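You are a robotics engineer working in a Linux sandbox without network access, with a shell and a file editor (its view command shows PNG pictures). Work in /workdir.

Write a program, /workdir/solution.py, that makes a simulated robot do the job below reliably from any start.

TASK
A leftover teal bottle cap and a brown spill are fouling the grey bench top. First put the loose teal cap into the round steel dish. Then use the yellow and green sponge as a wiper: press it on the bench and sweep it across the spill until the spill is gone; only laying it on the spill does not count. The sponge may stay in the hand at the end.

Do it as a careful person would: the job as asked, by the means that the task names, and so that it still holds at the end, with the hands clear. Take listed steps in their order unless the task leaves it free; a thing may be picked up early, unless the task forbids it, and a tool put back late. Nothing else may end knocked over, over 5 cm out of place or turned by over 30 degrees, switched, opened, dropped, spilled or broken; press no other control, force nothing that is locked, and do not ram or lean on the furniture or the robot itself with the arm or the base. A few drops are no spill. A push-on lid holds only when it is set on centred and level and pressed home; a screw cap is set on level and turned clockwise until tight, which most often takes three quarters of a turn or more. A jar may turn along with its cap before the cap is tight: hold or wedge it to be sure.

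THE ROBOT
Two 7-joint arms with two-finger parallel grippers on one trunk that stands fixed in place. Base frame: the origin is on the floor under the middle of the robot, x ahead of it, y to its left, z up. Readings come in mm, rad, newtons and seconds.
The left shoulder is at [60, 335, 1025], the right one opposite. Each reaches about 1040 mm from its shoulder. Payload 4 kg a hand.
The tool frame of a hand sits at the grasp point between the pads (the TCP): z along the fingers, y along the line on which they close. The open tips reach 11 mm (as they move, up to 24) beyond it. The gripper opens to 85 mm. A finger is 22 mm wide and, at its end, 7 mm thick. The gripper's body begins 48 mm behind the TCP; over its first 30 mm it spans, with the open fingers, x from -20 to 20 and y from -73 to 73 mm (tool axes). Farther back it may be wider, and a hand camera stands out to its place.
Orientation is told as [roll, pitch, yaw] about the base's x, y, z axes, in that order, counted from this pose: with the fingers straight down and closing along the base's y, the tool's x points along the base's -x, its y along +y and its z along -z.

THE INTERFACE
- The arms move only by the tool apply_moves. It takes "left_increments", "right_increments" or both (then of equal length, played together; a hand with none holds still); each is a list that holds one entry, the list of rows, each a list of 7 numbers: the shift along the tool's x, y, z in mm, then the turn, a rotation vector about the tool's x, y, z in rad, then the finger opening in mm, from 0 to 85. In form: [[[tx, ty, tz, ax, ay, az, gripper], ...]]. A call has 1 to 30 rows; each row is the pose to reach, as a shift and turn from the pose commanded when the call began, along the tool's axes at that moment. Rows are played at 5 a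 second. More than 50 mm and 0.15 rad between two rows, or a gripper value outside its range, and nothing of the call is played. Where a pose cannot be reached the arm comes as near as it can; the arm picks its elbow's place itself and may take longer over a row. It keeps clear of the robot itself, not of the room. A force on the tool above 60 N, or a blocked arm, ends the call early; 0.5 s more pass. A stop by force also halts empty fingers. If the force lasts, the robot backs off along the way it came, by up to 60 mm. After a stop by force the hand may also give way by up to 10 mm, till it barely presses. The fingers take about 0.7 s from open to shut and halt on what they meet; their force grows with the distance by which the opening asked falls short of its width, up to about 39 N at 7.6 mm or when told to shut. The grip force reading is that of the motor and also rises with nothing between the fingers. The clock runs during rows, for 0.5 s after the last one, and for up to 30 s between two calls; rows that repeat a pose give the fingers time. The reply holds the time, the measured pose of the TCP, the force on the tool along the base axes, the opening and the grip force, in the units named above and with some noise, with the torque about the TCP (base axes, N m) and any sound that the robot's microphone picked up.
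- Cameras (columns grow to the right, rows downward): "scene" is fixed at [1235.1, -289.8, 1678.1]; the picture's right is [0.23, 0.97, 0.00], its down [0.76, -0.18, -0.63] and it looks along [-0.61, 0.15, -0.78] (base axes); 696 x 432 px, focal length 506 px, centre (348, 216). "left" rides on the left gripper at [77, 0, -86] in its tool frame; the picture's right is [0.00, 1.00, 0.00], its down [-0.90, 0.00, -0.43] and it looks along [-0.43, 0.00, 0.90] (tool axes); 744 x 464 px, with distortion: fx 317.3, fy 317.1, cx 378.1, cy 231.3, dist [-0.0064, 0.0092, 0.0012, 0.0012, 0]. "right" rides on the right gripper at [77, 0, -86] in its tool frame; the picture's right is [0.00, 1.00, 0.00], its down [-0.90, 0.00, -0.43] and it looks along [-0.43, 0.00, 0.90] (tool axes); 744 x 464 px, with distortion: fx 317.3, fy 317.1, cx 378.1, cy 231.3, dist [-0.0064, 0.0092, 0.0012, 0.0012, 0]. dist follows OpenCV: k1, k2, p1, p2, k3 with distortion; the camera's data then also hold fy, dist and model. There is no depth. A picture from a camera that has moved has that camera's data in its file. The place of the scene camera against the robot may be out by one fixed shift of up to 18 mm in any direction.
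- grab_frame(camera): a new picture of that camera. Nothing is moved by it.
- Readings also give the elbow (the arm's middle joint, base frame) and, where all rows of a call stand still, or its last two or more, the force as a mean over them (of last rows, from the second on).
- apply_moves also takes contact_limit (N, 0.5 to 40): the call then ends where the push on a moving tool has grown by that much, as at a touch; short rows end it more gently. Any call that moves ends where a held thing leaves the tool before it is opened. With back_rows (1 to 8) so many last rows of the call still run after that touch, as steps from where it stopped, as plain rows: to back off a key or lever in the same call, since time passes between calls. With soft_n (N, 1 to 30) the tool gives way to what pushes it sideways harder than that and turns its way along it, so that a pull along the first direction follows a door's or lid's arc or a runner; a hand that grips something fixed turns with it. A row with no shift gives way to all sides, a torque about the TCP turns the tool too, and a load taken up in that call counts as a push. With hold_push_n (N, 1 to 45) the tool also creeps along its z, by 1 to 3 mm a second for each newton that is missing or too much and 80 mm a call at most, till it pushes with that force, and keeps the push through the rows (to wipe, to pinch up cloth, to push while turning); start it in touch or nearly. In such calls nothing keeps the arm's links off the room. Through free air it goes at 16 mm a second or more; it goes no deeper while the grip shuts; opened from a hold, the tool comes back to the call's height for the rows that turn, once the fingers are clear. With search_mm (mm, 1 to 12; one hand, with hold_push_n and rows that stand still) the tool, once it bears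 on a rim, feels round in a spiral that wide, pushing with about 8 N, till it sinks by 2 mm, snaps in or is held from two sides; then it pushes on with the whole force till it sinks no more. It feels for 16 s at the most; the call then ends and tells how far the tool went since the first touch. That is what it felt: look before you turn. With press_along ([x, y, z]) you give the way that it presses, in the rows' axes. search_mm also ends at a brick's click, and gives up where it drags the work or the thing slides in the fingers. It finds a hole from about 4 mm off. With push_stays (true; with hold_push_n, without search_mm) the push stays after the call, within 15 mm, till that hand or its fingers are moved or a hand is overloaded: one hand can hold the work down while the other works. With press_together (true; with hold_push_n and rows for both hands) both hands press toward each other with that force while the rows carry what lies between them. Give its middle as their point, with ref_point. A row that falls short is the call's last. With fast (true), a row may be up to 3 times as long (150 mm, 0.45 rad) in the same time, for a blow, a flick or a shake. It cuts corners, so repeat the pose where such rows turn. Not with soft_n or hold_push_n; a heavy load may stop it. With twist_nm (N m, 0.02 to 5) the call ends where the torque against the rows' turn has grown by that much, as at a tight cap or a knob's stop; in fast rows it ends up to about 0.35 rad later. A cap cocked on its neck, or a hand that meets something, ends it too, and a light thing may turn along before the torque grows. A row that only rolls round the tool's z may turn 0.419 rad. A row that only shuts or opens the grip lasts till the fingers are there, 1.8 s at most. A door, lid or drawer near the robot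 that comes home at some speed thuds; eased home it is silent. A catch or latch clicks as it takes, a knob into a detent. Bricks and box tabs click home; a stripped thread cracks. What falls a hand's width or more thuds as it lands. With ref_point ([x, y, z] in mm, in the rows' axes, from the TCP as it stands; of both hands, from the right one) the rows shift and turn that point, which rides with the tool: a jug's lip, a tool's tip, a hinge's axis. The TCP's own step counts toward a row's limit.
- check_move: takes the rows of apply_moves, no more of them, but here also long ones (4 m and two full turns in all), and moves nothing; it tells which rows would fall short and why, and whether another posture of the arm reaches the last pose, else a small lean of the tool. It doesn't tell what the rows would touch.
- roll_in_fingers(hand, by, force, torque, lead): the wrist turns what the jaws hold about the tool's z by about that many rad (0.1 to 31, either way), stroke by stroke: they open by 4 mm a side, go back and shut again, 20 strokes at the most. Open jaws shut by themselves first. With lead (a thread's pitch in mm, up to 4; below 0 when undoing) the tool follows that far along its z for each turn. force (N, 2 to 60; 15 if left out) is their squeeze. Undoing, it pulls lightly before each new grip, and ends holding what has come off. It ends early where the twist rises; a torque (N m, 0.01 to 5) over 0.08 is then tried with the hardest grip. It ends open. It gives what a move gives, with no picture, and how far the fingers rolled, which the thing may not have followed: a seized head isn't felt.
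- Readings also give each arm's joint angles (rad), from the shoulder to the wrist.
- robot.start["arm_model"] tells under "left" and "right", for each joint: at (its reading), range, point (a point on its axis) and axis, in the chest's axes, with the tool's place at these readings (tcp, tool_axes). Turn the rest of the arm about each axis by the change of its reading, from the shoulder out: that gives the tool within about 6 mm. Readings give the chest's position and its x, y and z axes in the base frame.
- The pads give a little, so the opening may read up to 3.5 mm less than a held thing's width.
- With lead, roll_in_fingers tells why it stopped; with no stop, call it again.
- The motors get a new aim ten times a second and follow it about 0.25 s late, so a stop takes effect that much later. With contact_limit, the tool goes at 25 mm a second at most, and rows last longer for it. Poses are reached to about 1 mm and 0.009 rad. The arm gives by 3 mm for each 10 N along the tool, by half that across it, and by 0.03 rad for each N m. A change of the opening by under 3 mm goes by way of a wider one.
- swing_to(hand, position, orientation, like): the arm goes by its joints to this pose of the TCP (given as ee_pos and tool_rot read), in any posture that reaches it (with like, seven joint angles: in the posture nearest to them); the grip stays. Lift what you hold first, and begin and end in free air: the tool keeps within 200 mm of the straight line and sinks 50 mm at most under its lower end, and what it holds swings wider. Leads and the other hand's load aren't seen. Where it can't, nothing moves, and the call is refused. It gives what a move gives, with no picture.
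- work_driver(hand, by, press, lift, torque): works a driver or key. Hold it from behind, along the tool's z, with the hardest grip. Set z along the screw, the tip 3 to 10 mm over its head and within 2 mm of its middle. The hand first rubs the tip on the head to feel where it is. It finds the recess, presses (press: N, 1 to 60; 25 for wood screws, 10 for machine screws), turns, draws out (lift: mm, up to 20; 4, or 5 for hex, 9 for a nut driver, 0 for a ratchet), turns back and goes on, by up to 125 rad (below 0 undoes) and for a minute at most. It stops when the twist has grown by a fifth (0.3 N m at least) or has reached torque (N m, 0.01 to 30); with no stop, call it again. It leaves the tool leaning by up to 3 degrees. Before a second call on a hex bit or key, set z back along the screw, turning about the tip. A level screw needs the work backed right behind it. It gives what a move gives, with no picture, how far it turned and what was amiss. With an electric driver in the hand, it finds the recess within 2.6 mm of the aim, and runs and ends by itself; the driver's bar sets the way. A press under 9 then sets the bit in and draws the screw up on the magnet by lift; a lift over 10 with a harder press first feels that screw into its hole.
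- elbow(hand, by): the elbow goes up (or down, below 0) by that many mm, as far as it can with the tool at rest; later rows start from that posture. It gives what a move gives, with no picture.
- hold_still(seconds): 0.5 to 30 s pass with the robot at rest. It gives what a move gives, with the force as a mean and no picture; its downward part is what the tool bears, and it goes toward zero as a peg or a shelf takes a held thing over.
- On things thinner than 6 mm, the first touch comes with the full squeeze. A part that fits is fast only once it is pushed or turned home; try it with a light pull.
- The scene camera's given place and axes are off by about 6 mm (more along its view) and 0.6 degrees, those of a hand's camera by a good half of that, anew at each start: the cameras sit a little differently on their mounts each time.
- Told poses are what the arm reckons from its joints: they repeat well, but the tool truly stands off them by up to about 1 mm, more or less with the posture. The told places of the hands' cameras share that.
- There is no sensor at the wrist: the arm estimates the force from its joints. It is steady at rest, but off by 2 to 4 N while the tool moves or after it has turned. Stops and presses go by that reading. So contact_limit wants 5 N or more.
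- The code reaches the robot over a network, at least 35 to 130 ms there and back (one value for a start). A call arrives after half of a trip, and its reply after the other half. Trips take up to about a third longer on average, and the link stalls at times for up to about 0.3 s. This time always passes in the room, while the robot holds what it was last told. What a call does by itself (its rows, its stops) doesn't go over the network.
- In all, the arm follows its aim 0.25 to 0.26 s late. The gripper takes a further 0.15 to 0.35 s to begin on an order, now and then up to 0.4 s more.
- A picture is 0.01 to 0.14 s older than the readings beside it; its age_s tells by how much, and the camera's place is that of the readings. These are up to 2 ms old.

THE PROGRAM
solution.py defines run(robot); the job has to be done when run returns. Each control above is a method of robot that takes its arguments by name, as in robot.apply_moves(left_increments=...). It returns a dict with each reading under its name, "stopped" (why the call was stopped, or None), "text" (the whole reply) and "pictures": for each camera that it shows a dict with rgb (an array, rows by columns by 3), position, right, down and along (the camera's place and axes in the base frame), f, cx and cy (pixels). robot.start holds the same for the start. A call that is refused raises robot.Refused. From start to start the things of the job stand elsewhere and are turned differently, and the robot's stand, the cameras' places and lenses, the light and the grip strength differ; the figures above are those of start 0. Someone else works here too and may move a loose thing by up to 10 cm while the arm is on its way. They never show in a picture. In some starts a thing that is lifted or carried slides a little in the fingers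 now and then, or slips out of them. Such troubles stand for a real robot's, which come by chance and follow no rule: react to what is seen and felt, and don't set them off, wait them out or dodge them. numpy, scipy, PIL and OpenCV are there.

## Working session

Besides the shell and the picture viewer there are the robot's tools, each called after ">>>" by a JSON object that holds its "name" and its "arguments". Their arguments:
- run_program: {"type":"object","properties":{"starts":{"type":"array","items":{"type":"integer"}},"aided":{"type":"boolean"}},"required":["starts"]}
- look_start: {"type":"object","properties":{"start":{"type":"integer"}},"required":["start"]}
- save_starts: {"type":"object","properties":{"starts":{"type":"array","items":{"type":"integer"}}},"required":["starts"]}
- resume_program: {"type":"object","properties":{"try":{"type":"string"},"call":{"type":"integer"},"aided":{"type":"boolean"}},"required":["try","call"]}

Start 0 reads:
time: 0.0
left_ee_pos: [426.0, 173.0, 1113.0]
left_tool_rot: [0.0, 0.0, 0.0]
left_ft_force: [0.0, 0.0, 0.0]
left_torque: [0.0, 0.0, 0.0]
left_width: 85.2
left_finger_force: 0.1
left_joint angles: [0.073, 0.23, -0.431, 1.403, 0.096, 1.529, 2.642]
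left_elbow: [152.9, 329.0, 1435.0]
right_ee_pos: [411.9, -203.9, 1135.8]
right_tool_rot: [0.0, 0.0, 0.0]
right_ft_force: [0.0, 0.0, 0.0]
right_torque: [0.0, 0.0, 0.0]
right_width: 85.2
right_finger_force: 0.1
right_joint angles: [-0.386, 0.248, -0.96, 1.393, 0.202, 1.602, 2.588]
right_elbow: [148.0, -375.0, 1434.1]
chest position: [-0.1, -0.1, 1024.7]
chest axes: [[1.0, -0.0002, 0.0], [0.0002, 1.0, 0.0], [0.0, 0.0, 1.0]]
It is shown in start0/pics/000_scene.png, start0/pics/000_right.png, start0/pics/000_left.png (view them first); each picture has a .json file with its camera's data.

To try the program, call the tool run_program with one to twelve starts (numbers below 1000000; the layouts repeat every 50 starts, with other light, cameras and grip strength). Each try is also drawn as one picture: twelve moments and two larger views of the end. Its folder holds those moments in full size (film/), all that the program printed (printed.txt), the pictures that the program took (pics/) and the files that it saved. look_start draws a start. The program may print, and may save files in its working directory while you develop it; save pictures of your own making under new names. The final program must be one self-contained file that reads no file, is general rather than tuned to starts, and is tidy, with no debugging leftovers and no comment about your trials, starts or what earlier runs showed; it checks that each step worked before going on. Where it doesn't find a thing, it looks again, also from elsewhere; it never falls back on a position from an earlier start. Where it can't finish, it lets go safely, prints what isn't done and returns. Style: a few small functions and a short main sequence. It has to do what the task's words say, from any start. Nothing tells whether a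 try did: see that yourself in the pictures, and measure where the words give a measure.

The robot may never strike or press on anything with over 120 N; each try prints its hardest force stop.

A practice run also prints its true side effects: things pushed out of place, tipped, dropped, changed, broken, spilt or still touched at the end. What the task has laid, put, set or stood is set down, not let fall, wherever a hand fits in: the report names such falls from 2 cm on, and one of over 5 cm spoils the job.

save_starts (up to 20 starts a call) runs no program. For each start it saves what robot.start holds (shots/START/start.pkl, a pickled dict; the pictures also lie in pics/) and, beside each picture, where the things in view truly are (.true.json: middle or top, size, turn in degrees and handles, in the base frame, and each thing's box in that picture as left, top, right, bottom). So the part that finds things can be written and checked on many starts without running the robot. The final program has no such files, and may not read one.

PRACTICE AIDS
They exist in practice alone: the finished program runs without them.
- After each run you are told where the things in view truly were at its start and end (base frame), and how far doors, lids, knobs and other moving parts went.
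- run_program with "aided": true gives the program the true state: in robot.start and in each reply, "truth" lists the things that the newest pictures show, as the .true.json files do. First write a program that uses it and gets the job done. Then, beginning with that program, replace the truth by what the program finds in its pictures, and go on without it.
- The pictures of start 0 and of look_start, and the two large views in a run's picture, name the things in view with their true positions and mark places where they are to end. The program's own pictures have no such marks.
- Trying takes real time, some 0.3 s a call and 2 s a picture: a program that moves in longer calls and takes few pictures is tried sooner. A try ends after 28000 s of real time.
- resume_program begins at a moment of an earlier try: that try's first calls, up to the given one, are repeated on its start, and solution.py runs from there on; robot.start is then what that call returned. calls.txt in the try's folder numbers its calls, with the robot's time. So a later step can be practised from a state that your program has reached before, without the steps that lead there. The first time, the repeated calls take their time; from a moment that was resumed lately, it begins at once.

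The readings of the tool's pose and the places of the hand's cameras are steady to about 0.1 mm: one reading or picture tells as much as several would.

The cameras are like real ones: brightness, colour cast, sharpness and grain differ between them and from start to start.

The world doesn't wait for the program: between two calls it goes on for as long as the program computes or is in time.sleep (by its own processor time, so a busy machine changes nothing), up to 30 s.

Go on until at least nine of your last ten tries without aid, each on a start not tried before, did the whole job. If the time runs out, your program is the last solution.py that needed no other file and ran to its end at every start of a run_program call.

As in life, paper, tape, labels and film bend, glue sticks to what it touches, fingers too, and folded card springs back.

```bash
cd /workdir; ls -laR . | head -50; cat start0/pics/*.json; nproc; python3 -c "import cv2, scipy, numpy; print(cv2.__version__, scipy.__version__, numpy.__version__)"
```

```text
.:
total 16
drwxr-xr-x  4 agent agent 4096 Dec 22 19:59 .
drwxr-xr-x 22 root  root  4096 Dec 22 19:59 ..
drwxr-xr-x  2 agent agent 4096 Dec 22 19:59 pics
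drwxr-xr-x  3 agent agent 4096 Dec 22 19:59 start0

./pics:
total 8
drwxr-xr-x 2 agent agent 4096 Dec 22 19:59 .
drwxr-xr-x 4 agent agent 4096 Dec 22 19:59 ..

./start0:
total 12
drwxr-xr-x 3 agent agent 4096 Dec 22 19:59 .
drwxr-xr-x 4 agent agent 4096 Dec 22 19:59 ..
drwxr-xr-x 2 agent agent 4096 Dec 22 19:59 pics

./start0/pics:
total 1124
drwxr-xr-x 2 agent agent   4096 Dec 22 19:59 .
drwxr-xr-x 3 agent agent   4096 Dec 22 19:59 ..
-rw-r--r-- 1 agent agent    272 Jan  1  1970 000_left.json
-rw-r--r-- 1 agent agent 390490 Jan  1  1970 000_left.png
-rw-r--r-- 1 agent agent    274 Jan  1  1970 000_right.json
-rw-r--r-- 1 agent agent 359266 Jan  1  1970 000_right.png
-rw-r--r-- 1 agent agent    197 Jan  1  1970 000_scene.json
-rw-r--r-- 1 agent agent 375182 Jan  1  1970 000_scene.png
{"position": [349.6, 172.6, 1200.0], "right": [0.0005, 1.0, -0.0008], "down": [0.9026, -0.0002, 0.4306], "along": [0.4306, -0.001, -0.9026], "f": 317.3, "cx": 378.1, "cy": 231.3, "fy": 317.1, "dist": [-0.0064, 0.0092, 0.0012, 0.0012, 0], "model": "radial", "age_s": 0.019}{"position": [335.5, -204.6, 1220.6], "right": [0.0005, 1.0, -0.0004], "down": [0.9021, -0.0003, 0.4316], "along": [0.4316, -0.0005, -0.9021], "f": 317.3, "cx": 378.1, "cy": 231.3, "fy": 317.1, "dist": [-0.0064, 0.0092, 0.0012, 0.0012, 0], "model": "radial", "age_s": 0.031}{"position": [1235.1, -289.8, 1678.1], "right": [0.2322, 0.9727, 0.0], "down": [0.7569, -0.1806, -0.6281], "along": [-0.6109, 0.1458, -0.7781], "f": 506.1, "cx": 348.0, "cy": 216.0, "age_s": 0.095}2
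4.12.0 1.16.1 2.3.5
```

View /workdir/start0/pics/000_scene.png

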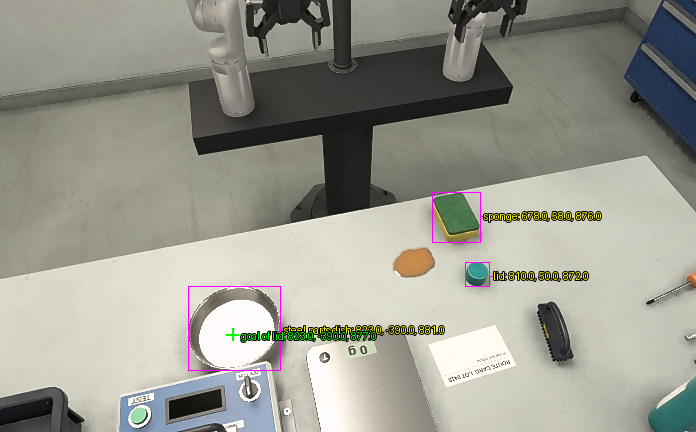

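View /workdir/start0/pics/000_right.png

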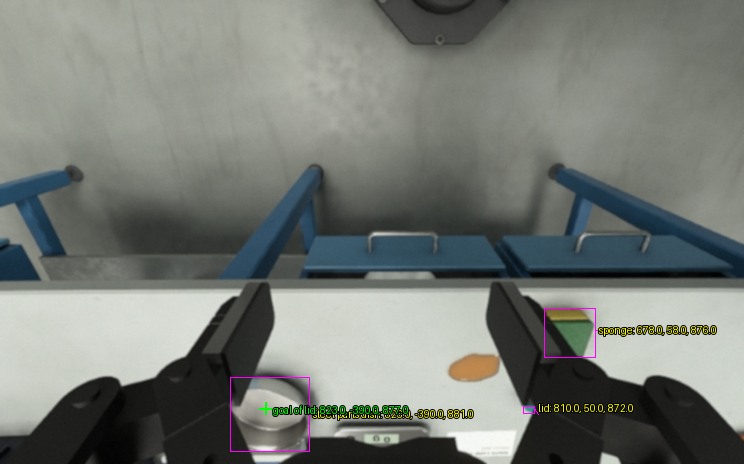

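View /workdir/start0/pics/000_left.png

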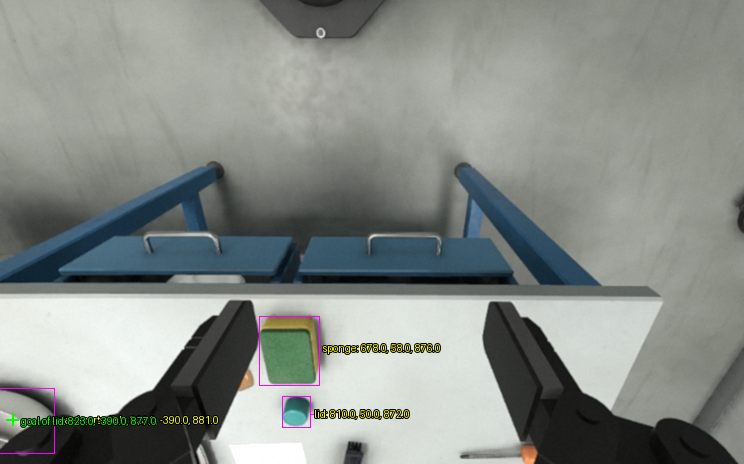

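>>> {"name": "save_starts", "arguments": {"starts": [0,1,2,3,4,5,6,7,8,9,10,11,12,13,14,15,16,17,18,19]}}

```text
shots/0: start.pkl, pics/000_scene.true.json, pics/000_right.true.json, pics/000_left.true.json
shots/1: start.pkl, pics/000_scene.true.json, pics/000_right.true.json, pics/000_left.true.json
shots/2: start.pkl, pics/000_scene.true.json, pics/000_right.true.json, pics/000_left.true.json
shots/3: start.pkl, pics/000_scene.true.json, pics/000_right.true.json, pics/000_left.true.json
shots/4: start.pkl, pics/000_scene.true.json, pics/000_right.true.json, pics/000_left.true.json
shots/5: start.pkl, pics/000_scene.true.json, pics/000_right.true.json, pics/000_left.true.json
shots/6: start.pkl, pics/000_scene.true.json, pics/000_right.true.json, pics/000_left.true.json
shots/7: start.pkl, pics/000_scene.true.json, pics/000_right.true.json, pics/000_left.true.json
shots/8: start.pkl, pics/000_scene.true.json, pics/000_right.true.json, pics/000_left.true.json
shots/9: start.pkl, pics/000_scene.true.json, pics/000_right.true.json, pics/000_left.true.json
shots/10: start.pkl, pics/000_scene.true.json, pics/000_right.true.json, pics/000_left.true.json
shots/11: start.pkl, pics/000_scene.true.json, pics/000_right.true.json, pics/000_left.true.json
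shots/12: start.pkl, pics/000_scene.true.json, pics/000_right.true.json, pics/000_left.true.json
shots/13: start.pkl, pics/000_scene.true.json, pics/000_right.true.json, pics/000_left.true.json
shots/14: start.pkl, pics/000_scene.true.json, pics/000_right.true.json, pics/000_left.true.json
shots/15: start.pkl, pics/000_scene.true.json, pics/000_right.true.json, pics/000_left.true.json
shots/16: start.pkl, pics/000_scene.true.json, pics/000_right.true.json, pics/000_left.true.json
shots/17: start.pkl, pics/000_scene.true.json, pics/000_right.true.json, pics/000_left.true.json
shots/18: start.pkl, pics/000_scene.true.json, pics/000_right.true.json, pics/000_left.true.json
shots/19: start.pkl, pics/000_scene.true.json, pics/000_right.true.json, pics/000_left.true.json
```

```bash
cd /workdir; ls -R shots/0; cat shots/0/pics/000_scene.true.json; echo; cat shots/1/pics/000_scene.true.json; python3 - <<'E'
import pickle
d=pickle.load(open('shots/0/start.pkl','rb'))
for k,v in d.items():
    if k=='pictures':
        for c,p in v.items():
            print(c,{a:(b if a!='rgb' else b.shape) for a,b in p.items()})
    else: print(k,repr(v))
E
```

```text
shots/0:
pics
start.pkl

shots/0/pics:
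000_left.json
000_left.png
000_left.true.json
000_right.json
000_right.png
000_right.true.json
000_scene.json
000_scene.png
000_scene.true.json
{"time_s": 0.0, "things": [{"name": "lid", "centre": [810.0, 50.0, 872.0], "size": [40.0, 40.0, 24.0], "yaw": -90.0, "tilt": 0, "foot_top_z": [860.0, 884.0], "box": [465, 262, 489, 286]}, {"name": "steel parts dish", "centre": [823.0, -390.0, 881.0], "size": [150.0, 146.0, 42.0], "yaw": -99.0, "tilt": 0, "foot_top_z": [860.0, 902.0], "box": [188, 286, 280, 370]}, {"name": "sponge", "centre": [678.0, 58.0, 876.0], "corners": [[723.0, 28.0, 863.0], [722.0, 88.0, 863.0], [633.0, 87.0, 877.0], [634.0, 27.0, 863.0]], "top_z": 892.0, "box": [432, 192, 480, 242]}]}
{"time_s": 0.0, "things": [{"name": "lid", "centre": [810.0, 50.0, 872.0], "size": [40.0, 40.0, 24.0], "yaw": -90.0, "tilt": 0, "foot_top_z": [860.0, 884.0], "box": [287, 287, 305, 307]}, {"name": "steel parts dish", "centre": [823.0, -417.0, 881.0], "size": [150.0, 146.0, 42.0], "yaw": -44.0, "tilt": 0, "foot_top_z": [860.0, 902.0], "box": [227, 123, 281, 167]}, {"name": "sponge", "centre": [780.0, 236.0, 876.0], "corners": [[814.0, 194.0, 877.0], [806.0, 283.0, 889.0], [746.0, 278.0, 863.0], [755.0, 188.0, 863.0]], "top_z": 892.0, "box": [308, 345, 352, 403]}]}stopped None
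text 'time: 0.0\nleft_ee_pos: [426.0, 173.0, 1113.0]\nleft_tool_rot: [0.0, 0.0, 0.0]\nleft_ft_force: [0.0, 0.0, 0.0]\nleft_torque: [0.0, 0.0, 0.0]\nleft_width: 85.2\nleft_finger_force: 0.1\nleft_joint angles: [0.073, 0.23, -0.431, 1.403, 0.096, 1.529, 2.642]\nleft_elbow: [152.9, 329.0, 1435.0]\nright_ee_pos: [411.9, -203.9, 1135.8]\nright_tool_rot: [0.0, 0.0, 0.0]\nright_ft_force: [0.0, 0.0, 0.0]\nright_torque: [0.0, 0.0, 0.0]\nright_width: 85.2\nright_finger_force: 0.1\nright_joint angles: [-0.386, 0.248, -0.96, 1.393, 0.202, 1.602, 2.588]\nright_elbow: [148.0, -375.0, 1434.1]\nchest position: [-0.1, -0.1, 1024.7]\nchest axes: [[1.0, -0.0002, 0.0], [0.0002, 1.0, 0.0], [0.0, 0.0, 1.0]]'
time 0.0
left_ee_pos [426.0, 173.0, 1113.0]
left_tool_rot [0.0, 0.0, 0.0]
left_ft_force [0.0, 0.0, 0.0]
left_torque [0.0, 0.0, 0.0]
left_width 85.2
left_finger_force 0.1
left_joint angles [0.073, 0.23, -0.431, 1.403, 0.096, 1.529, 2.642]
left_elbow [152.9, 329.0, 1435.0]
right_ee_pos [411.9, -203.9, 1135.8]
right_tool_rot [0.0, 0.0, 0.0]
right_ft_force [0.0, 0.0, 0.0]
right_torque [0.0, 0.0, 0.0]
right_width 85.2
right_finger_force 0.1
right_joint angles [-0.386, 0.248, -0.96, 1.393, 0.202, 1.602, 2.588]
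right_elbow [148.0, -375.0, 1434.1]
chest position [-0.1, -0.1, 1024.7]
chest axes [[1.0, -0.0002, 0.0], [0.0002, 1.0, 0.0], [0.0, 0.0, 1.0]]
scene {'position': array([1235.1, -289.8, 1678.1]), 'right': array([0.2322, 0.9727, 0.    ]), 'down': array([ 0.7569, -0.1806, -0.6281]), 'along': array([-0.6109,  0.1458, -0.7781]), 'f': 506.1, 'cx': 348.0, 'cy': 216.0, 'age_s': 0.095, 'rgb': (432, 696, 3)}
right {'position': array([ 335.5, -204.6, 1220.6]), 'right': array([ 5.e-04,  1.e+00, -4.e-04]), 'down': array([ 9.021e-01, -3.000e-04,  4.316e-01]), 'along': array([ 4.316e-01, -5.000e-04, -9.021e-01]), 'f': 317.3, 'cx': 378.1, 'cy': 231.3, 'fy': 317.1, 'dist': array([-0.0064,  0.0092,  0.0012,  0.0012,  0.    ]), 'model': 'radial', 'age_s': 0.031, 'rgb': (464, 744, 3)}
left {'position': array([ 349.6,  172.6, 1200. ]), 'right': array([ 5.e-04,  1.e+00, -8.e-04]), 'down': array([ 9.026e-01, -2.000e-04,  4.306e-01]), 'along': array([ 0.4306, -0.001 , -0.9026]), 'f': 317.3, 'cx': 378.1, 'cy': 231.3, 'fy': 317.1, 'dist': array([-0.0064,  0.0092,  0.0012,  0.0012,  0.    ]), 'model': 'radial', 'age_s': 0.019, 'rgb': (464, 744, 3)}
arm_model {'left': {'at': [0.07383, 0.22969, -0.43092, 1.40359, 0.09529, 1.52908, 2.64278], 'range': [[-3.05433, 3.05433], [-2.19911, 2.19911], [-3.05433, 3.05433], [0.03491, 2.53073], [-3.05433, 3.05433], [-2.04204, 2.04204], [-3.05433, 3.05433]], 'point': [[60.0, 330.0, -128.4], [60.4, 335.4, 0.0], [108.6, 338.2, 204.9], [153.4, 329.1, 410.3], [333.3, 223.9, 402.2], [426.1, 173.1, 397.7], [426.0, 173.0, 230.2]], 'axis': [[0.0, 0.0, -1.0], [0.0737, 0.9973, 0.0], [0.2271, -0.0168, 0.9737], [0.4726, 0.8761, -0.0951], [0.8774, -0.4779, -0.042], [0.4783, 0.8782, 0.0], [-0.0003, 0.0001, -1.0]], 'slides': [False, False, False, False, False, False, False], 'tcp':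 [426.0, 173.0, 88.2], 'tool_axes': [[-1.0, -0.0002, 0.0003], [-0.0002, 1.0, 0.0001], [-0.0003, 0.0001, -1.0]]}, 'right': {'at': [-0.38554, 0.24836, -0.95941, 1.39365, 0.20246, 1.60204, 2.58885], 'range': [[-3.05433, 3.05433], [-2.19911, 2.19911], [-3.05433, 3.05433], [0.03491, 2.53073], [-3.05433, 3.05433], [-2.04204, 2.04204], [-3.05433, 3.05433]], 'point': [[60.0, -330.0, -128.4], [58.0, -335.0, 0.0], [103.5, -360.3, 203.9], [148.1, -374.5, 409.1], [322.1, -259.9, 417.1], [412.1, -204.1, 420.5], [412.1, -203.9, 253.0]], 'axis': [[0.0, 0.0, 1.0], [0.3761, 0.9266, 0.0], [-0.2277, 0.0924, -0.9693], [-0.5196, 0.8304, 0.2012], [-0.8508, -0.5246, -0.032], [-0.5248, 0.8512, 0.0002], [-0.0005, -0.0005, 1.0]], 'slides': [False, False, False, False, False, False, False], 'tcp': [412.2, -203.8, 111.0], 'tool_axes': [[-1.0, 0.0002, -0.0005], [0.0002, 1.0, 0.0005], [0.0005, 0.0005, -1.0]]}}
```

>>> {"name": "save_starts", "arguments": {"starts": [20,21,22,23,24,25,26,27,28,29,30,31,32,33,34,35,36,37,38,39]}}

```text
shots/20: start.pkl, pics/000_scene.true.json, pics/000_right.true.json, pics/000_left.true.json
shots/21: start.pkl, pics/000_scene.true.json, pics/000_right.true.json, pics/000_left.true.json
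shots/22: start.pkl, pics/000_scene.true.json, pics/000_right.true.json, pics/000_left.true.json
shots/23: start.pkl, pics/000_scene.true.json, pics/000_right.true.json, pics/000_left.true.json
shots/24: start.pkl, pics/000_scene.true.json, pics/000_right.true.json, pics/000_left.true.json
shots/25: start.pkl, pics/000_scene.true.json, pics/000_right.true.json, pics/000_left.true.json
shots/26: start.pkl, pics/000_scene.true.json, pics/000_right.true.json, pics/000_left.true.json
shots/27: start.pkl, pics/000_scene.true.json, pics/000_right.true.json, pics/000_left.true.json
shots/28: start.pkl, pics/000_scene.true.json, pics/000_right.true.json, pics/000_left.true.json
shots/29: start.pkl, pics/000_scene.true.json, pics/000_right.true.json, pics/000_left.true.json
shots/30: start.pkl, pics/000_scene.true.json, pics/000_right.true.json, pics/000_left.true.json
shots/31: start.pkl, pics/000_scene.true.json, pics/000_right.true.json, pics/000_left.true.json
shots/32: start.pkl, pics/000_scene.true.json, pics/000_right.true.json, pics/000_left.true.json
shots/33: start.pkl, pics/000_scene.true.json, pics/000_right.true.json, pics/000_left.true.json
shots/34: start.pkl, pics/000_scene.true.json, pics/000_right.true.json, pics/000_left.true.json
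shots/35: start.pkl, pics/000_scene.true.json, pics/000_right.true.json, pics/000_left.true.json
shots/36: start.pkl, pics/000_scene.true.json, pics/000_right.true.json, pics/000_left.true.json
shots/37: start.pkl, pics/000_scene.true.json, pics/000_right.true.json, pics/000_left.true.json
shots/38: start.pkl, pics/000_scene.true.json, pics/000_right.true.json, pics/000_left.true.json
shots/39: start.pkl, pics/000_scene.true.json, pics/000_right.true.json, pics/000_left.true.json
```

```bash
cd /workdir; mkdir -p dev; cat > dev/mont.py <<'E'
import sys,pickle,numpy as np,cv2
def mont(ims,cols,path,scale=1):
    ims=[cv2.resize(i,None,fx=scale,fy=scale,interpolation=cv2.INTER_AREA) if scale!=1 else i for i in ims]
    h=max(i.shape[0] for i in ims);w=max(i.shape[1] for i in ims)
    rows=(len(ims)+cols-1)//cols
    M=np.zeros((rows*h,cols*w,3),np.uint8)
    for k,i in enumerate(ims):
        r,c=divmod(k,cols);M[r*h:r*h+i.shape[0],c*w:c*w+i.shape[1]]=i
    cv2.imwrite(path,M[...,::-1])
if __name__=='__main__':
    cam=sys.argv[1];a,b=int(sys.argv[2]),int(sys.argv[3])
    ims=[]
    for s in range(a,b):
        d=pickle.load(open(f'shots/{s}/start.pkl','rb'))
        im=d['pictures'][cam]['rgb'].copy()
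        cv2.putText(im,str(s),(5,25),0,0.9,(255,0,0),2);ims.append(im)
    mont(ims,3,f'dev/m_{cam}_{a}.png')
E
python3 dev/mont.py scene 0 9;python3 dev/mont.py scene 9 18
```

```text
(no output)
```

View /workdir/dev/m_scene_0.png

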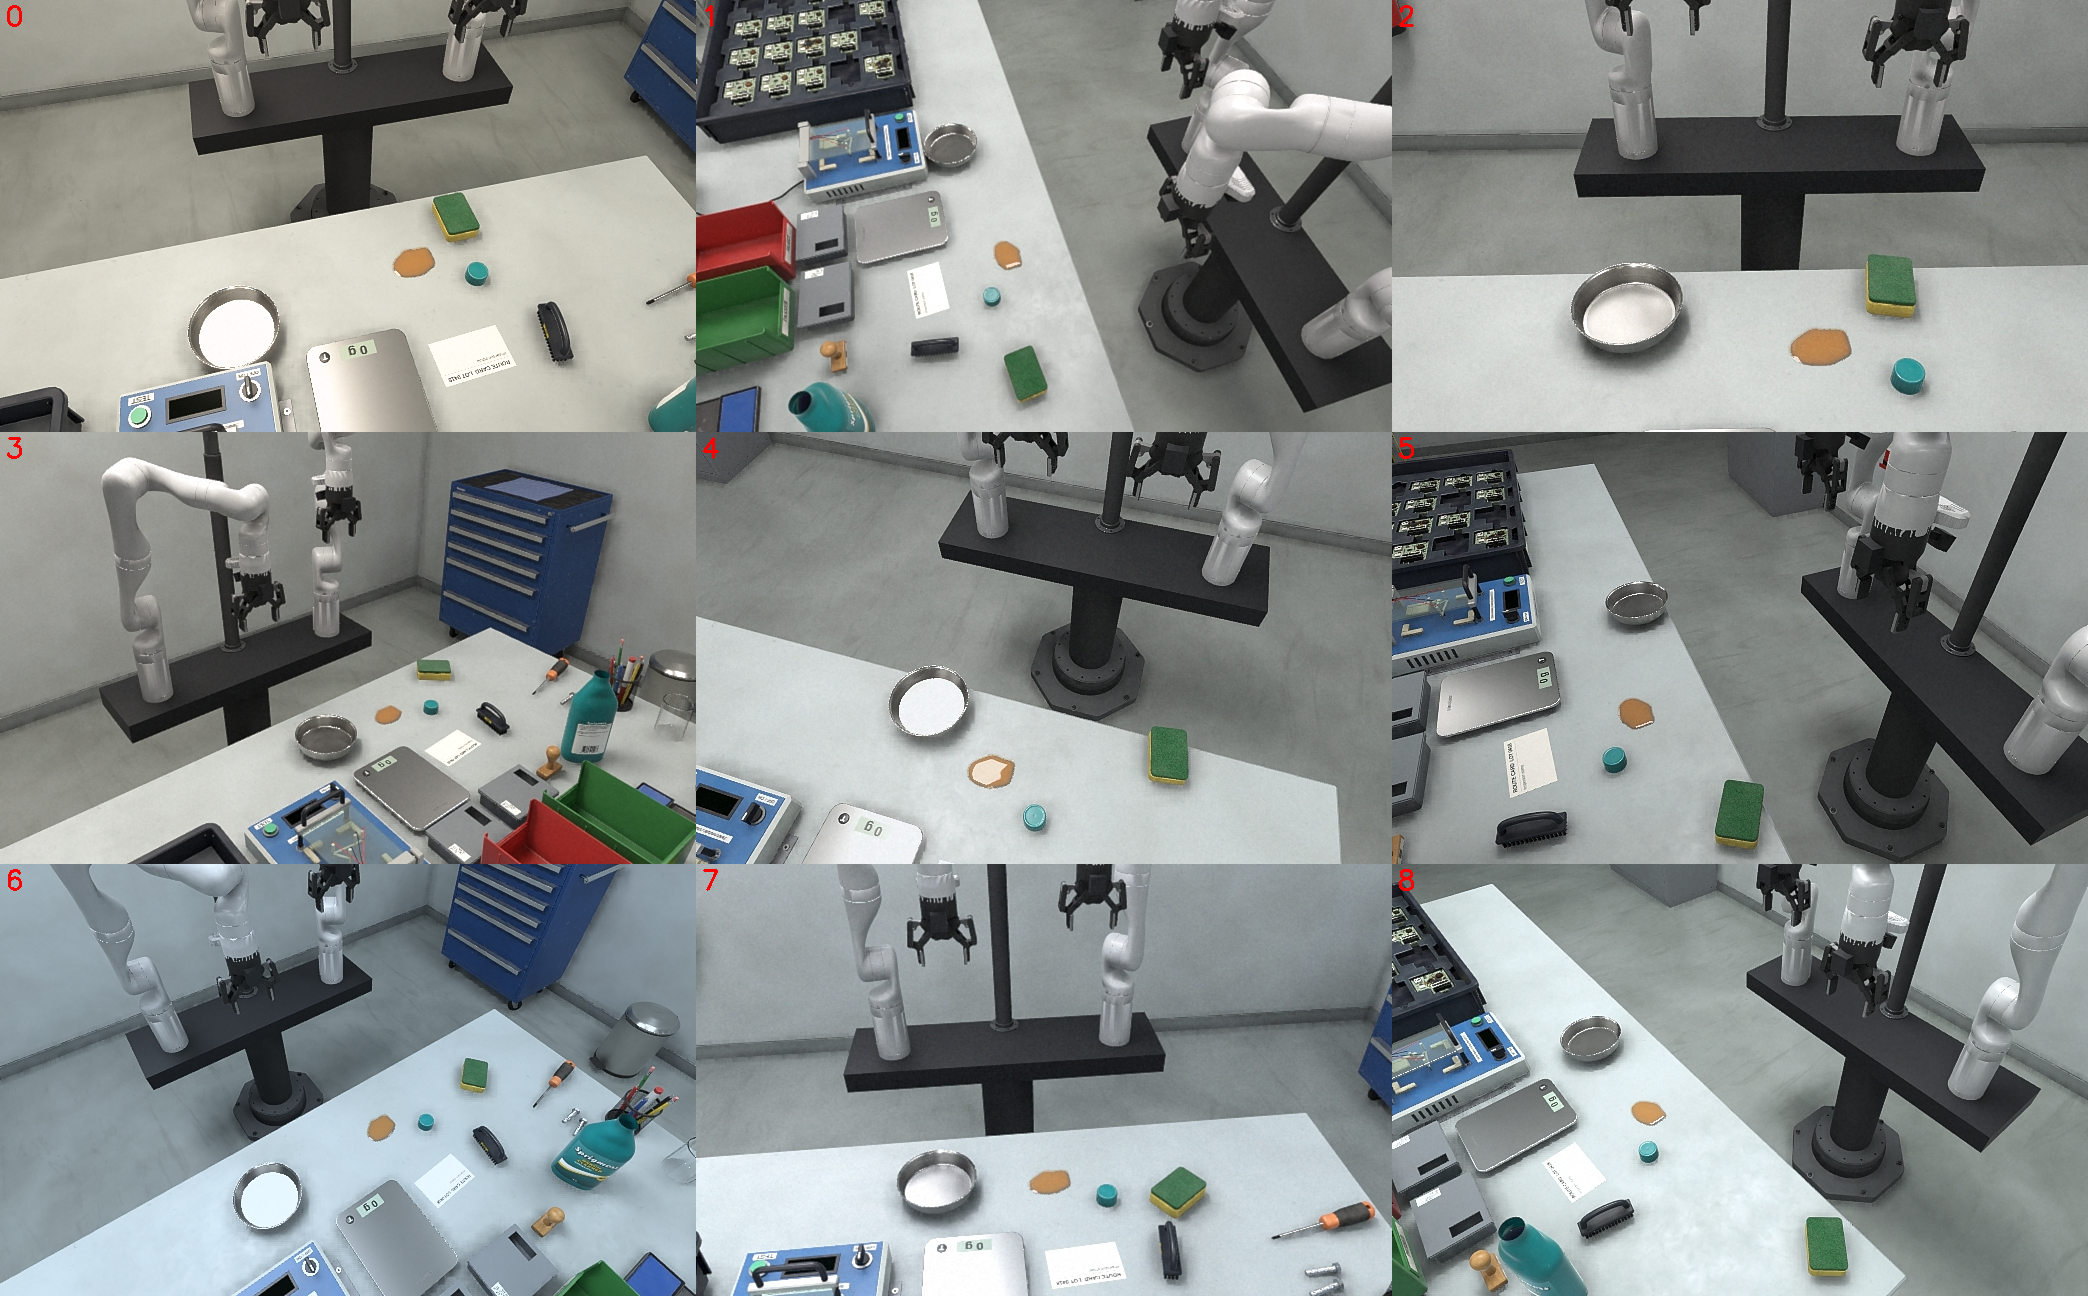

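View /workdir/dev/m_scene_9.png

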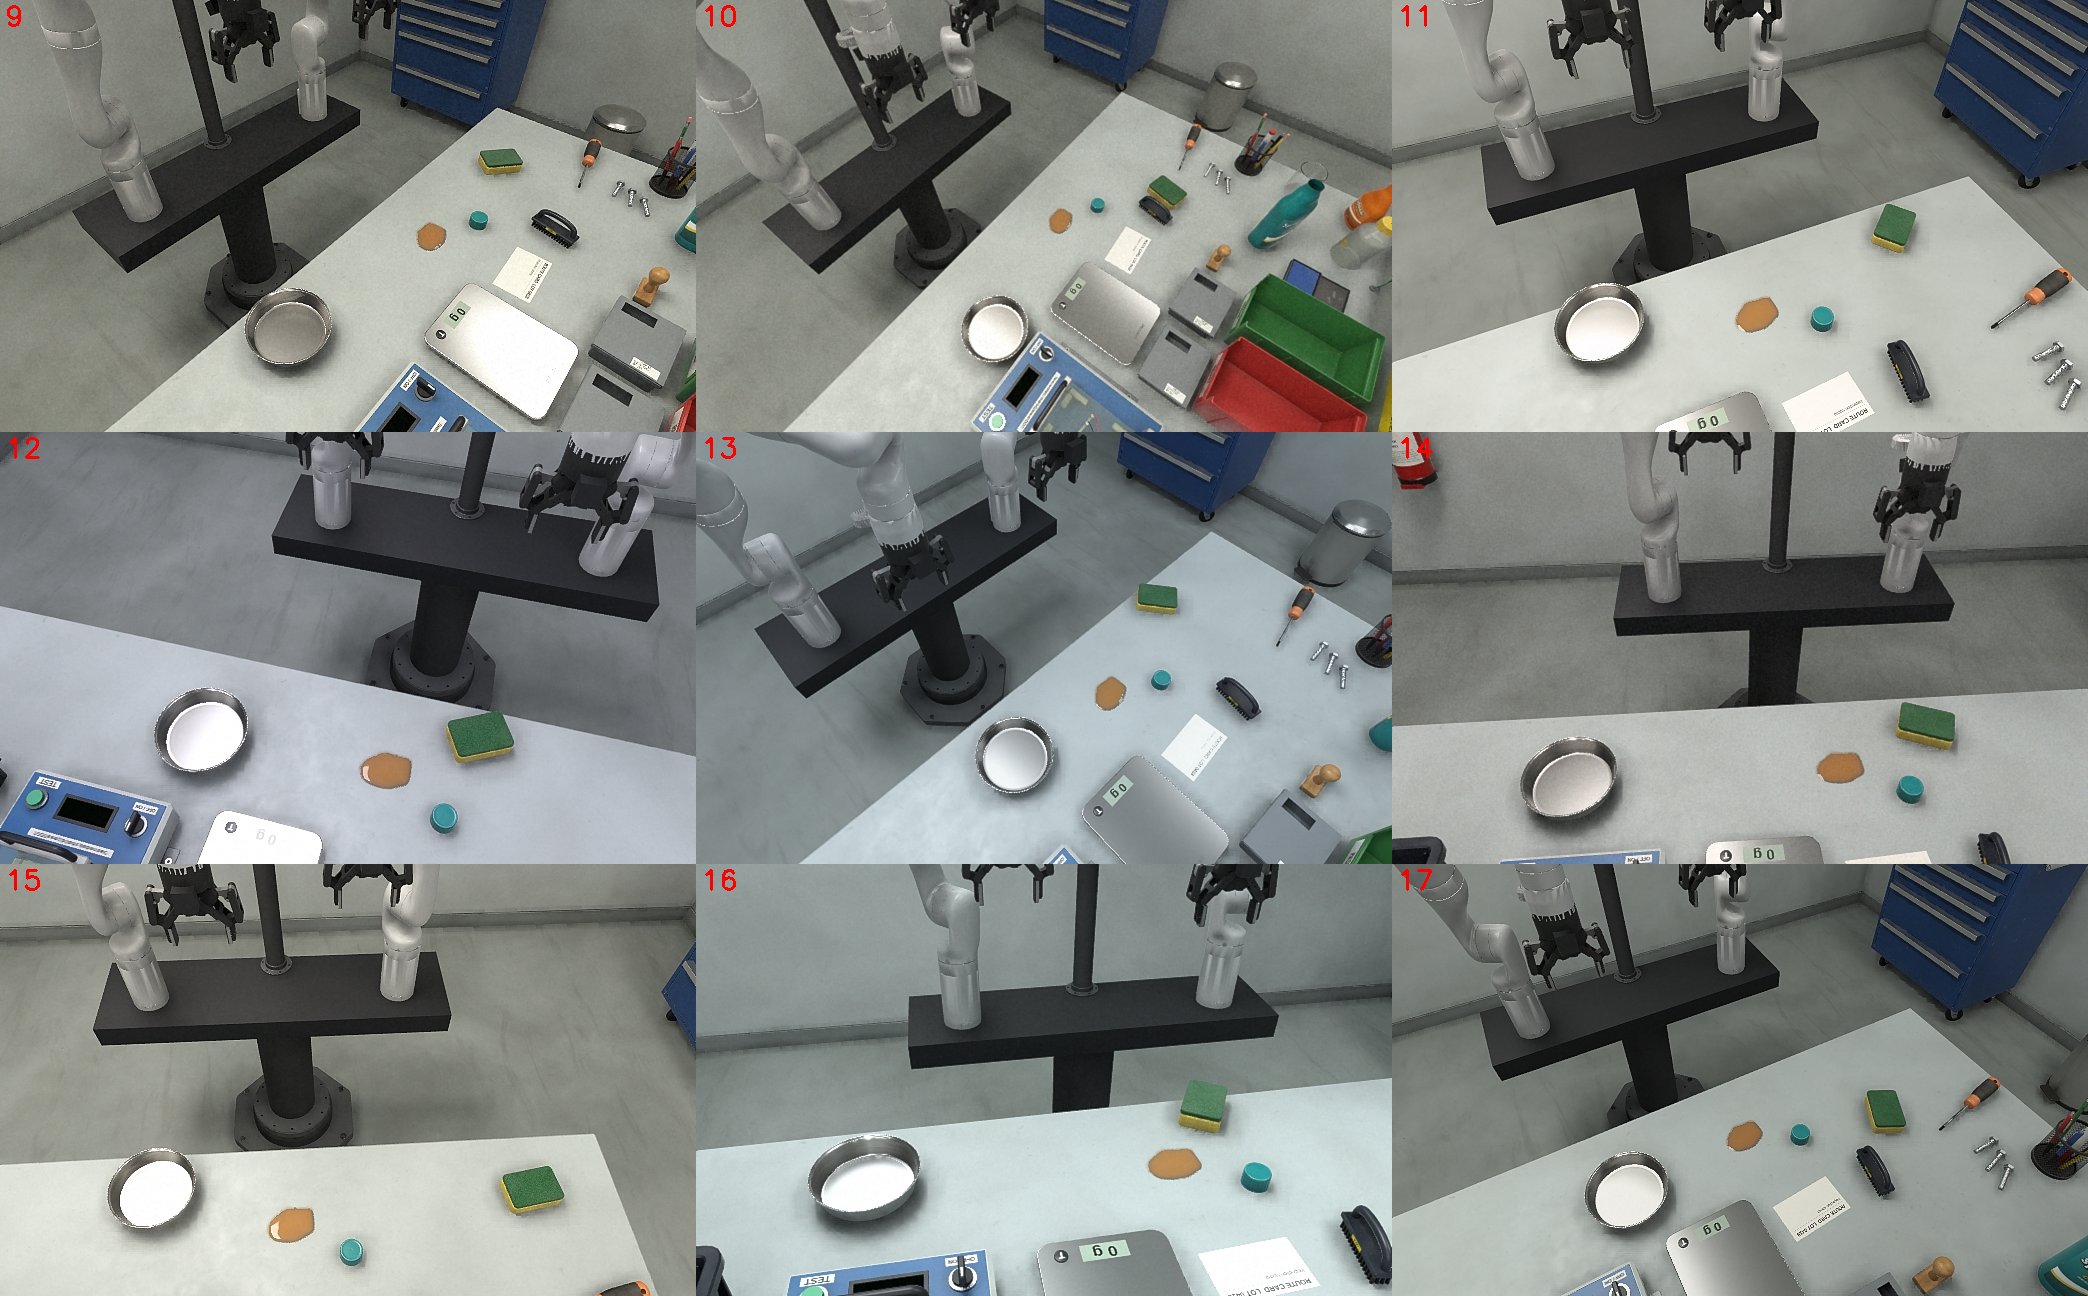

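```bash
cd /workdir; python3 - <<'E'
import pickle,json,numpy as np
for s in range(40):
    d=pickle.load(open(f'shots/{s}/start.pkl','rb'))
    T={}
    for c in ['scene','left','right']:
        for t in json.load(open(f'shots/{s}/pics/000_{c}.true.json'))['things']:
            T.setdefault(t['name'],t)
    o=f"{s:2d} "
    for n,t in T.items():
        o+=f"{n[:5]} {[int(x) for x in t['centre']]} "
        if 'size' in t:o+=f"{[int(x) for x in t['size']]} "
        if 'corners' in t:
            c=np.array(t['corners']);e=c[1]-c[0];f=c[2]-c[1]
            if np.linalg.norm(e[:2])<np.linalg.norm(f[:2]): e,f=f,e
            o+=f"{np.linalg.norm(e[:2]):.0f}x{np.linalg.norm(f[:2]):.0f} a{np.degrees(np.arctan2(e[1],e[0]))%180:.0f} top{t['top_z']:.0f}"
    p=d['pictures']['scene']
    print(o,'cam',p['position'].astype(int),int(p['f']), 'L',[int(x) for x in d['left_ee_pos']],'R',[int(x) for x in d['right_ee_pos']])
E
```

```text
 0 lid [810, 50, 872] [40, 40, 24] steel [823, -390, 881] [150, 146, 42] spong [678, 58, 876] 89x60 a1 top892 cam [1235 -289 1678] 506 L [426, 173, 1113] R [411, -203, 1135]
 1 lid [810, 50, 872] [40, 40, 24] steel [823, -417, 881] [150, 146, 42] spong [780, 236, 876] 89x60 a95 top892 cam [ 806  443 1798] 429 L [444, 118, 1092] R [331, -178, 1191]
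 2 lid [810, 100, 872] [40, 40, 24] steel [701, -260, 881] [150, 146, 42] spong [655, 111, 876] 89x60 a170 top892 cam [1256 -120 1500] 593 L [432, 155, 1093] R [406, -215, 1167]
 3 lid [760, 150, 872] [40, 40, 24] steel [704, -156, 881] [150, 146, 42] spong [638, 285, 876] 89x60 a49 top892 cam [1617 -827 1811] 593 L [331, 177, 1221] R [431, -159, 1092]
 4 lid [860, 50, 872] [40, 40, 24] steel [716, -204, 881] [150, 146, 42] spong [687, 249, 876] 90x60 a8 top892 cam [1057  126 1699] 467 L [351, 134, 1165] R [358, -115, 1186]
 5 lid [860, 100, 872] [40, 40, 24] steel [718, -317, 881] [150, 146, 42] spong [697, 279, 876] 89x60 a58 top892 cam [ 842  619 1566] 449 L [423, 178, 1130] R [344, -153, 1162]
 6 lid [860, 100, 872] [40, 40, 24] steel [811, -325, 881] [150, 146, 42] spong [823, 314, 876] 90x60 a128 top892 cam [1185 -369 1722] 381 L [328, 183, 1205] R [439, -135, 1093]
 7 lid [810, 150, 872] [40, 40, 24] steel [755, -166, 881] [150, 146, 42] spong [820, 284, 876] 90x59 a126 top892 cam [1565  -50 1719] 593 L [323, 191, 1212] R [350, -136, 1156]
 8 lid [860, 50, 872] [40, 40, 24] steel [791, -324, 881] [150, 146, 42] spong [727, 425, 876] 90x60 a49 top892 cam [1063  605 1699] 473 L [428, 165, 1118] R [360, -107, 1168]
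 9 lid [810, 100, 872] [40, 40, 24] steel [698, -374, 881] [150, 146, 42] spong [746, 326, 876] 89x60 a49 top892 cam [1048 -617 1581] 435 L [403, 220, 1156] R [356, -121, 1167]
10 lid [760, 150, 872] [40, 40, 24] steel [765, -295, 881] [150, 146, 42] spong [897, 309, 876] 89x59 a167 top892 cam [ 998 -437 1742] 369 L [322, 194, 1204] R [363, -97, 1184]
11 lid [810, 100, 872] [40, 40, 24] steel [682, -263, 881] [150, 146, 42] spong [681, 336, 876] 90x60 a130 top892 cam [1173 -219 1662] 505 L [349, 137, 1161] R [350, -136, 1169]
12 lid [810, 50, 872] [40, 40, 24] steel [771, -354, 881] [150, 146, 42] spong [664, 86, 876] 89x60 a117 top892 cam [1106  -19 1701] 543 L [439, 133, 1141] R [401, -223, 1159]
13 lid [810, 150, 872] [40, 40, 24] steel [723, -199, 881] [150, 146, 42] spong [659, 322, 876] 90x60 a38 top892 cam [ 965 -345 1710] 425 L [403, 220, 1114] R [432, -156, 1092]
14 lid [810, 100, 872] [40, 40, 24] steel [761, -447, 881] [150, 146, 42] spong [685, 167, 876] 90x61 a68 top892 cam [1274 -214 1635] 528 L [428, 167, 1115] R [321, -196, 1210]
15 lid [810, 150, 872] [40, 40, 24] steel [683, -191, 881] [150, 146, 42] spong [719, 482, 876] 90x60 a98 top892 cam [1104  109 1774] 525 L [315, 204, 1208] R [369, -74, 1183]
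16 lid [810, 50, 872] [40, 40, 24] steel [735, -496, 881] [150, 146, 42] spong [644, 37, 876] 89x60 a150 top892 cam [1358 -362 1499] 593 L [444, 118, 1117] R [387, -247, 1154]
17 lid [810, 100, 872] [40, 40, 24] steel [771, -257, 881] [150, 146, 42] spong [848, 292, 876] 91x60 a153 top892 cam [1181 -254 1659] 438 L [350, 137, 1168] R [415, -196, 1113]
18 lid [810, 50, 872] [40, 40, 24] steel [709, -417, 881] [150, 146, 42] spong [653, 173, 876] 90x60 a53 top892 cam [1289  270 1749] 516 L [334, 547, 1184] R [387, -248, 1121]
19 lid [810, 50, 872] [40, 40, 24] steel [663, -254, 881] [150, 146, 42] spong [652, 394, 876] 90x61 a172 top892 cam [1130  378 1648] 532 L [393, 238, 1140] R [344, -150, 1165]
20 lid [760, 150, 872] [40, 40, 24] steel [671, -104, 881] [150, 146, 42] spong [681, 397, 876] 90x60 a52 top892 cam [1015 -186 1662] 453 L [364, 280, 1174] R [449, -101, 1122]
21 lid [810, 100, 872] [40, 40, 24] steel [748, -334, 881] [150, 146, 42] spong [712, 228, 876] 90x60 a24 top892 cam [1155 -408 1637] 432 L [348, 141, 1167] R [338, -165, 1185]
22 lid [810, 50, 872] [40, 40, 24] steel [793, -416, 881] [150, 146, 42] spong [778, 306, 876] 90x59 a173 top892 cam [ 859 -597 1830] 370 L [413, 201, 1147] R [355, -124, 1169]
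23 lid [760, 150, 872] [40, 40, 24] steel [695, -347, 881] [150, 146, 42] spong [762, 276, 876] 90x59 a107 top892 cam [ 939  517 1635] 426 L [349, 139, 1161] R [357, -116, 1146]
24 lid [760, 150, 872] [40, 40, 24] steel [690, -251, 881] [150, 146, 42] spong [677, 250, 876] 89x59 a111 top892 cam [ 952  307 1719] 499 L [349, 138, 1163] R [342, -157, 1195]
25 lid [860, 150, 872] [40, 40, 24] steel [757, -203, 881] [150, 146, 42] spong [716, 211, 876] 90x60 a35 top892 cam [1127  198 1652] 487 L [334, 173, 1177] R [361, -104, 1144]
26 lid [760, 150, 872] [40, 40, 24] steel [707, -314, 881] [150, 146, 42] spong [722, 318, 876] 90x60 a147 top892 cam [1114 -323 1715] 419 L [334, 172, 1201] R [444, -117, 1092]
27 lid [810, 100, 872] [40, 40, 24] steel [724, -292, 881] [150, 146, 42] spong [722, 407, 876] 89x61 a8 top892 cam [1179  156 1755] 586 L [335, 171, 1198] R [419, -188, 1117]
28 lid [810, 50, 872] [40, 40, 24] steel [818, -448, 881] [150, 146, 42] spong [760, 321, 876] 90x60 a130 top892 cam [1136  629 1518] 508 L [426, 174, 1135] R [425, -172, 1092]
29 lid [810, 50, 872] [40, 40, 24] steel [756, -392, 881] [150, 146, 42] spong [823, 221, 876] 90x59 a153 top892 cam [1190 -263 1724] 506 L [442, 126, 1136] R [417, -192, 1121]
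30 lid [860, 50, 872] [40, 40, 24] steel [788, -478, 881] [150, 146, 42] spong [704, 351, 876] 90x60 a90 top892 cam [1396   18 1691] 536 L [416, 195, 1126] R [405, -217, 1173]
31 lid [860, 100, 872] [40, 40, 24] steel [749, -282, 881] [150, 146, 42] spong [761, 310, 876] 89x60 a167 top892 cam [ 744 -711 1588] 431 L [336, 168, 1216] R [358, -115, 1181]
32 lid [860, 100, 872] [40, 40, 24] steel [756, -332, 881] [150, 146, 42] spong [703, 308, 876] 90x60 a135 top892 cam [1151  552 1502] 548 L [422, 180, 1132] R [341, -158, 1202]
33 lid [810, 150, 872] [40, 40, 24] steel [731, -203, 881] [150, 146, 42] spong [676, 360, 876] 90x60 a82 top892 cam [1117 -113 1717] 525 L [446, 310, 1121] R [448, -104, 1093]
34 lid [810, 100, 872] [40, 40, 24] steel [728, -347, 881] [150, 146, 42] spong [789, 331, 876] 90x61 a166 top892 cam [ 779  558 1729] 402 L [409, 209, 1135] R [361, -105, 1192]
35 lid [810, 150, 872] [40, 40, 24] steel [727, -364, 881] [150, 146, 42] spong [836, 323, 876] 89x60 a87 top892 cam [ 740  562 1735] 381 L [337, 166, 1217] R [358, -115, 1154]
36 lid [810, 100, 872] [40, 40, 24] steel [703, -429, 881] [150, 146, 42] spong [744, 373, 876] 89x60 a67 top892 cam [1216 -297 1747] 494 L [401, 225, 1165] R [356, -119, 1181]
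37 lid [810, 150, 872] [40, 40, 24] steel [742, -131, 881] [150, 146, 42] spong [820, 282, 876] 90x59 a6 top892 cam [ 724 -516 1635] 471 L [416, 195, 1130] R [357, -119, 1161]
38 lid [810, 100, 872] [40, 40, 24] steel [663, -293, 881] [150, 146, 42] spong [794, 207, 876] 89x60 a26 top892 cam [ 598  448 1677] 423 L [349, 140, 1202] R [353, -128, 1191]
39 lid [810, 150, 872] [40, 40, 24] steel [689, -146, 881] [150, 146, 42] spong [716, 343, 876] 89x60 a91 top892 cam [1359 -446 1777] 593 L [339, 161, 1178] R [444, -119, 1093]
```

```bash
cd /workdir; cat > dev/ortho.py <<'E'
import pickle,numpy as np,cv2,sys
sys.path.insert(0,'dev')
from mont import mont
def project(p,P):
    d=P-p['position'];z=d@p['along'];x=d@p['right']/z;y=d@p['down']/z
    if 'dist' in p:
        k1,k2,p1,p2,k3=p['dist'];r2=x*x+y*y;g=1+k1*r2+k2*r2*r2+k3*r2**3
        x,y=x*g+2*p1*x*y+p2*(r2+2*x*x),y*g+p1*(r2+2*y*y)+2*p2*x*y
    return p['cx']+p['f']*x,p['cy']+p.get('fy',p['f'])*y
def ortho(p,z=860,x0=520,x1=1120,y0=-650,y1=650,res=2.):
    X,Y=np.meshgrid(np.arange(x0,x1,res),np.arange(y0,y1,res),indexing='ij')
    u,v=project(p,np.stack([X,Y,np.full_like(X,z)],-1))
    return cv2.remap(p['rgb'],u.astype('f4'),v.astype('f4'),cv2.INTER_LINEAR)
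if __name__=='__main__':
    a,b=int(sys.argv[1]),int(sys.argv[2]);ims=[]
    for s in range(a,b):
        d=pickle.load(open(f'shots/{s}/start.pkl','rb'))
        im=ortho(d['pictures']['scene']);cv2.putText(im,str(s),(5,25),0,0.9,(255,0,0),2);ims.append(im)
    mont(ims,3,f'dev/o_{a}.png')
E
python3 dev/ortho.py 18 30; python3 dev/ortho.py 30 40
```

```text
(no output)
```

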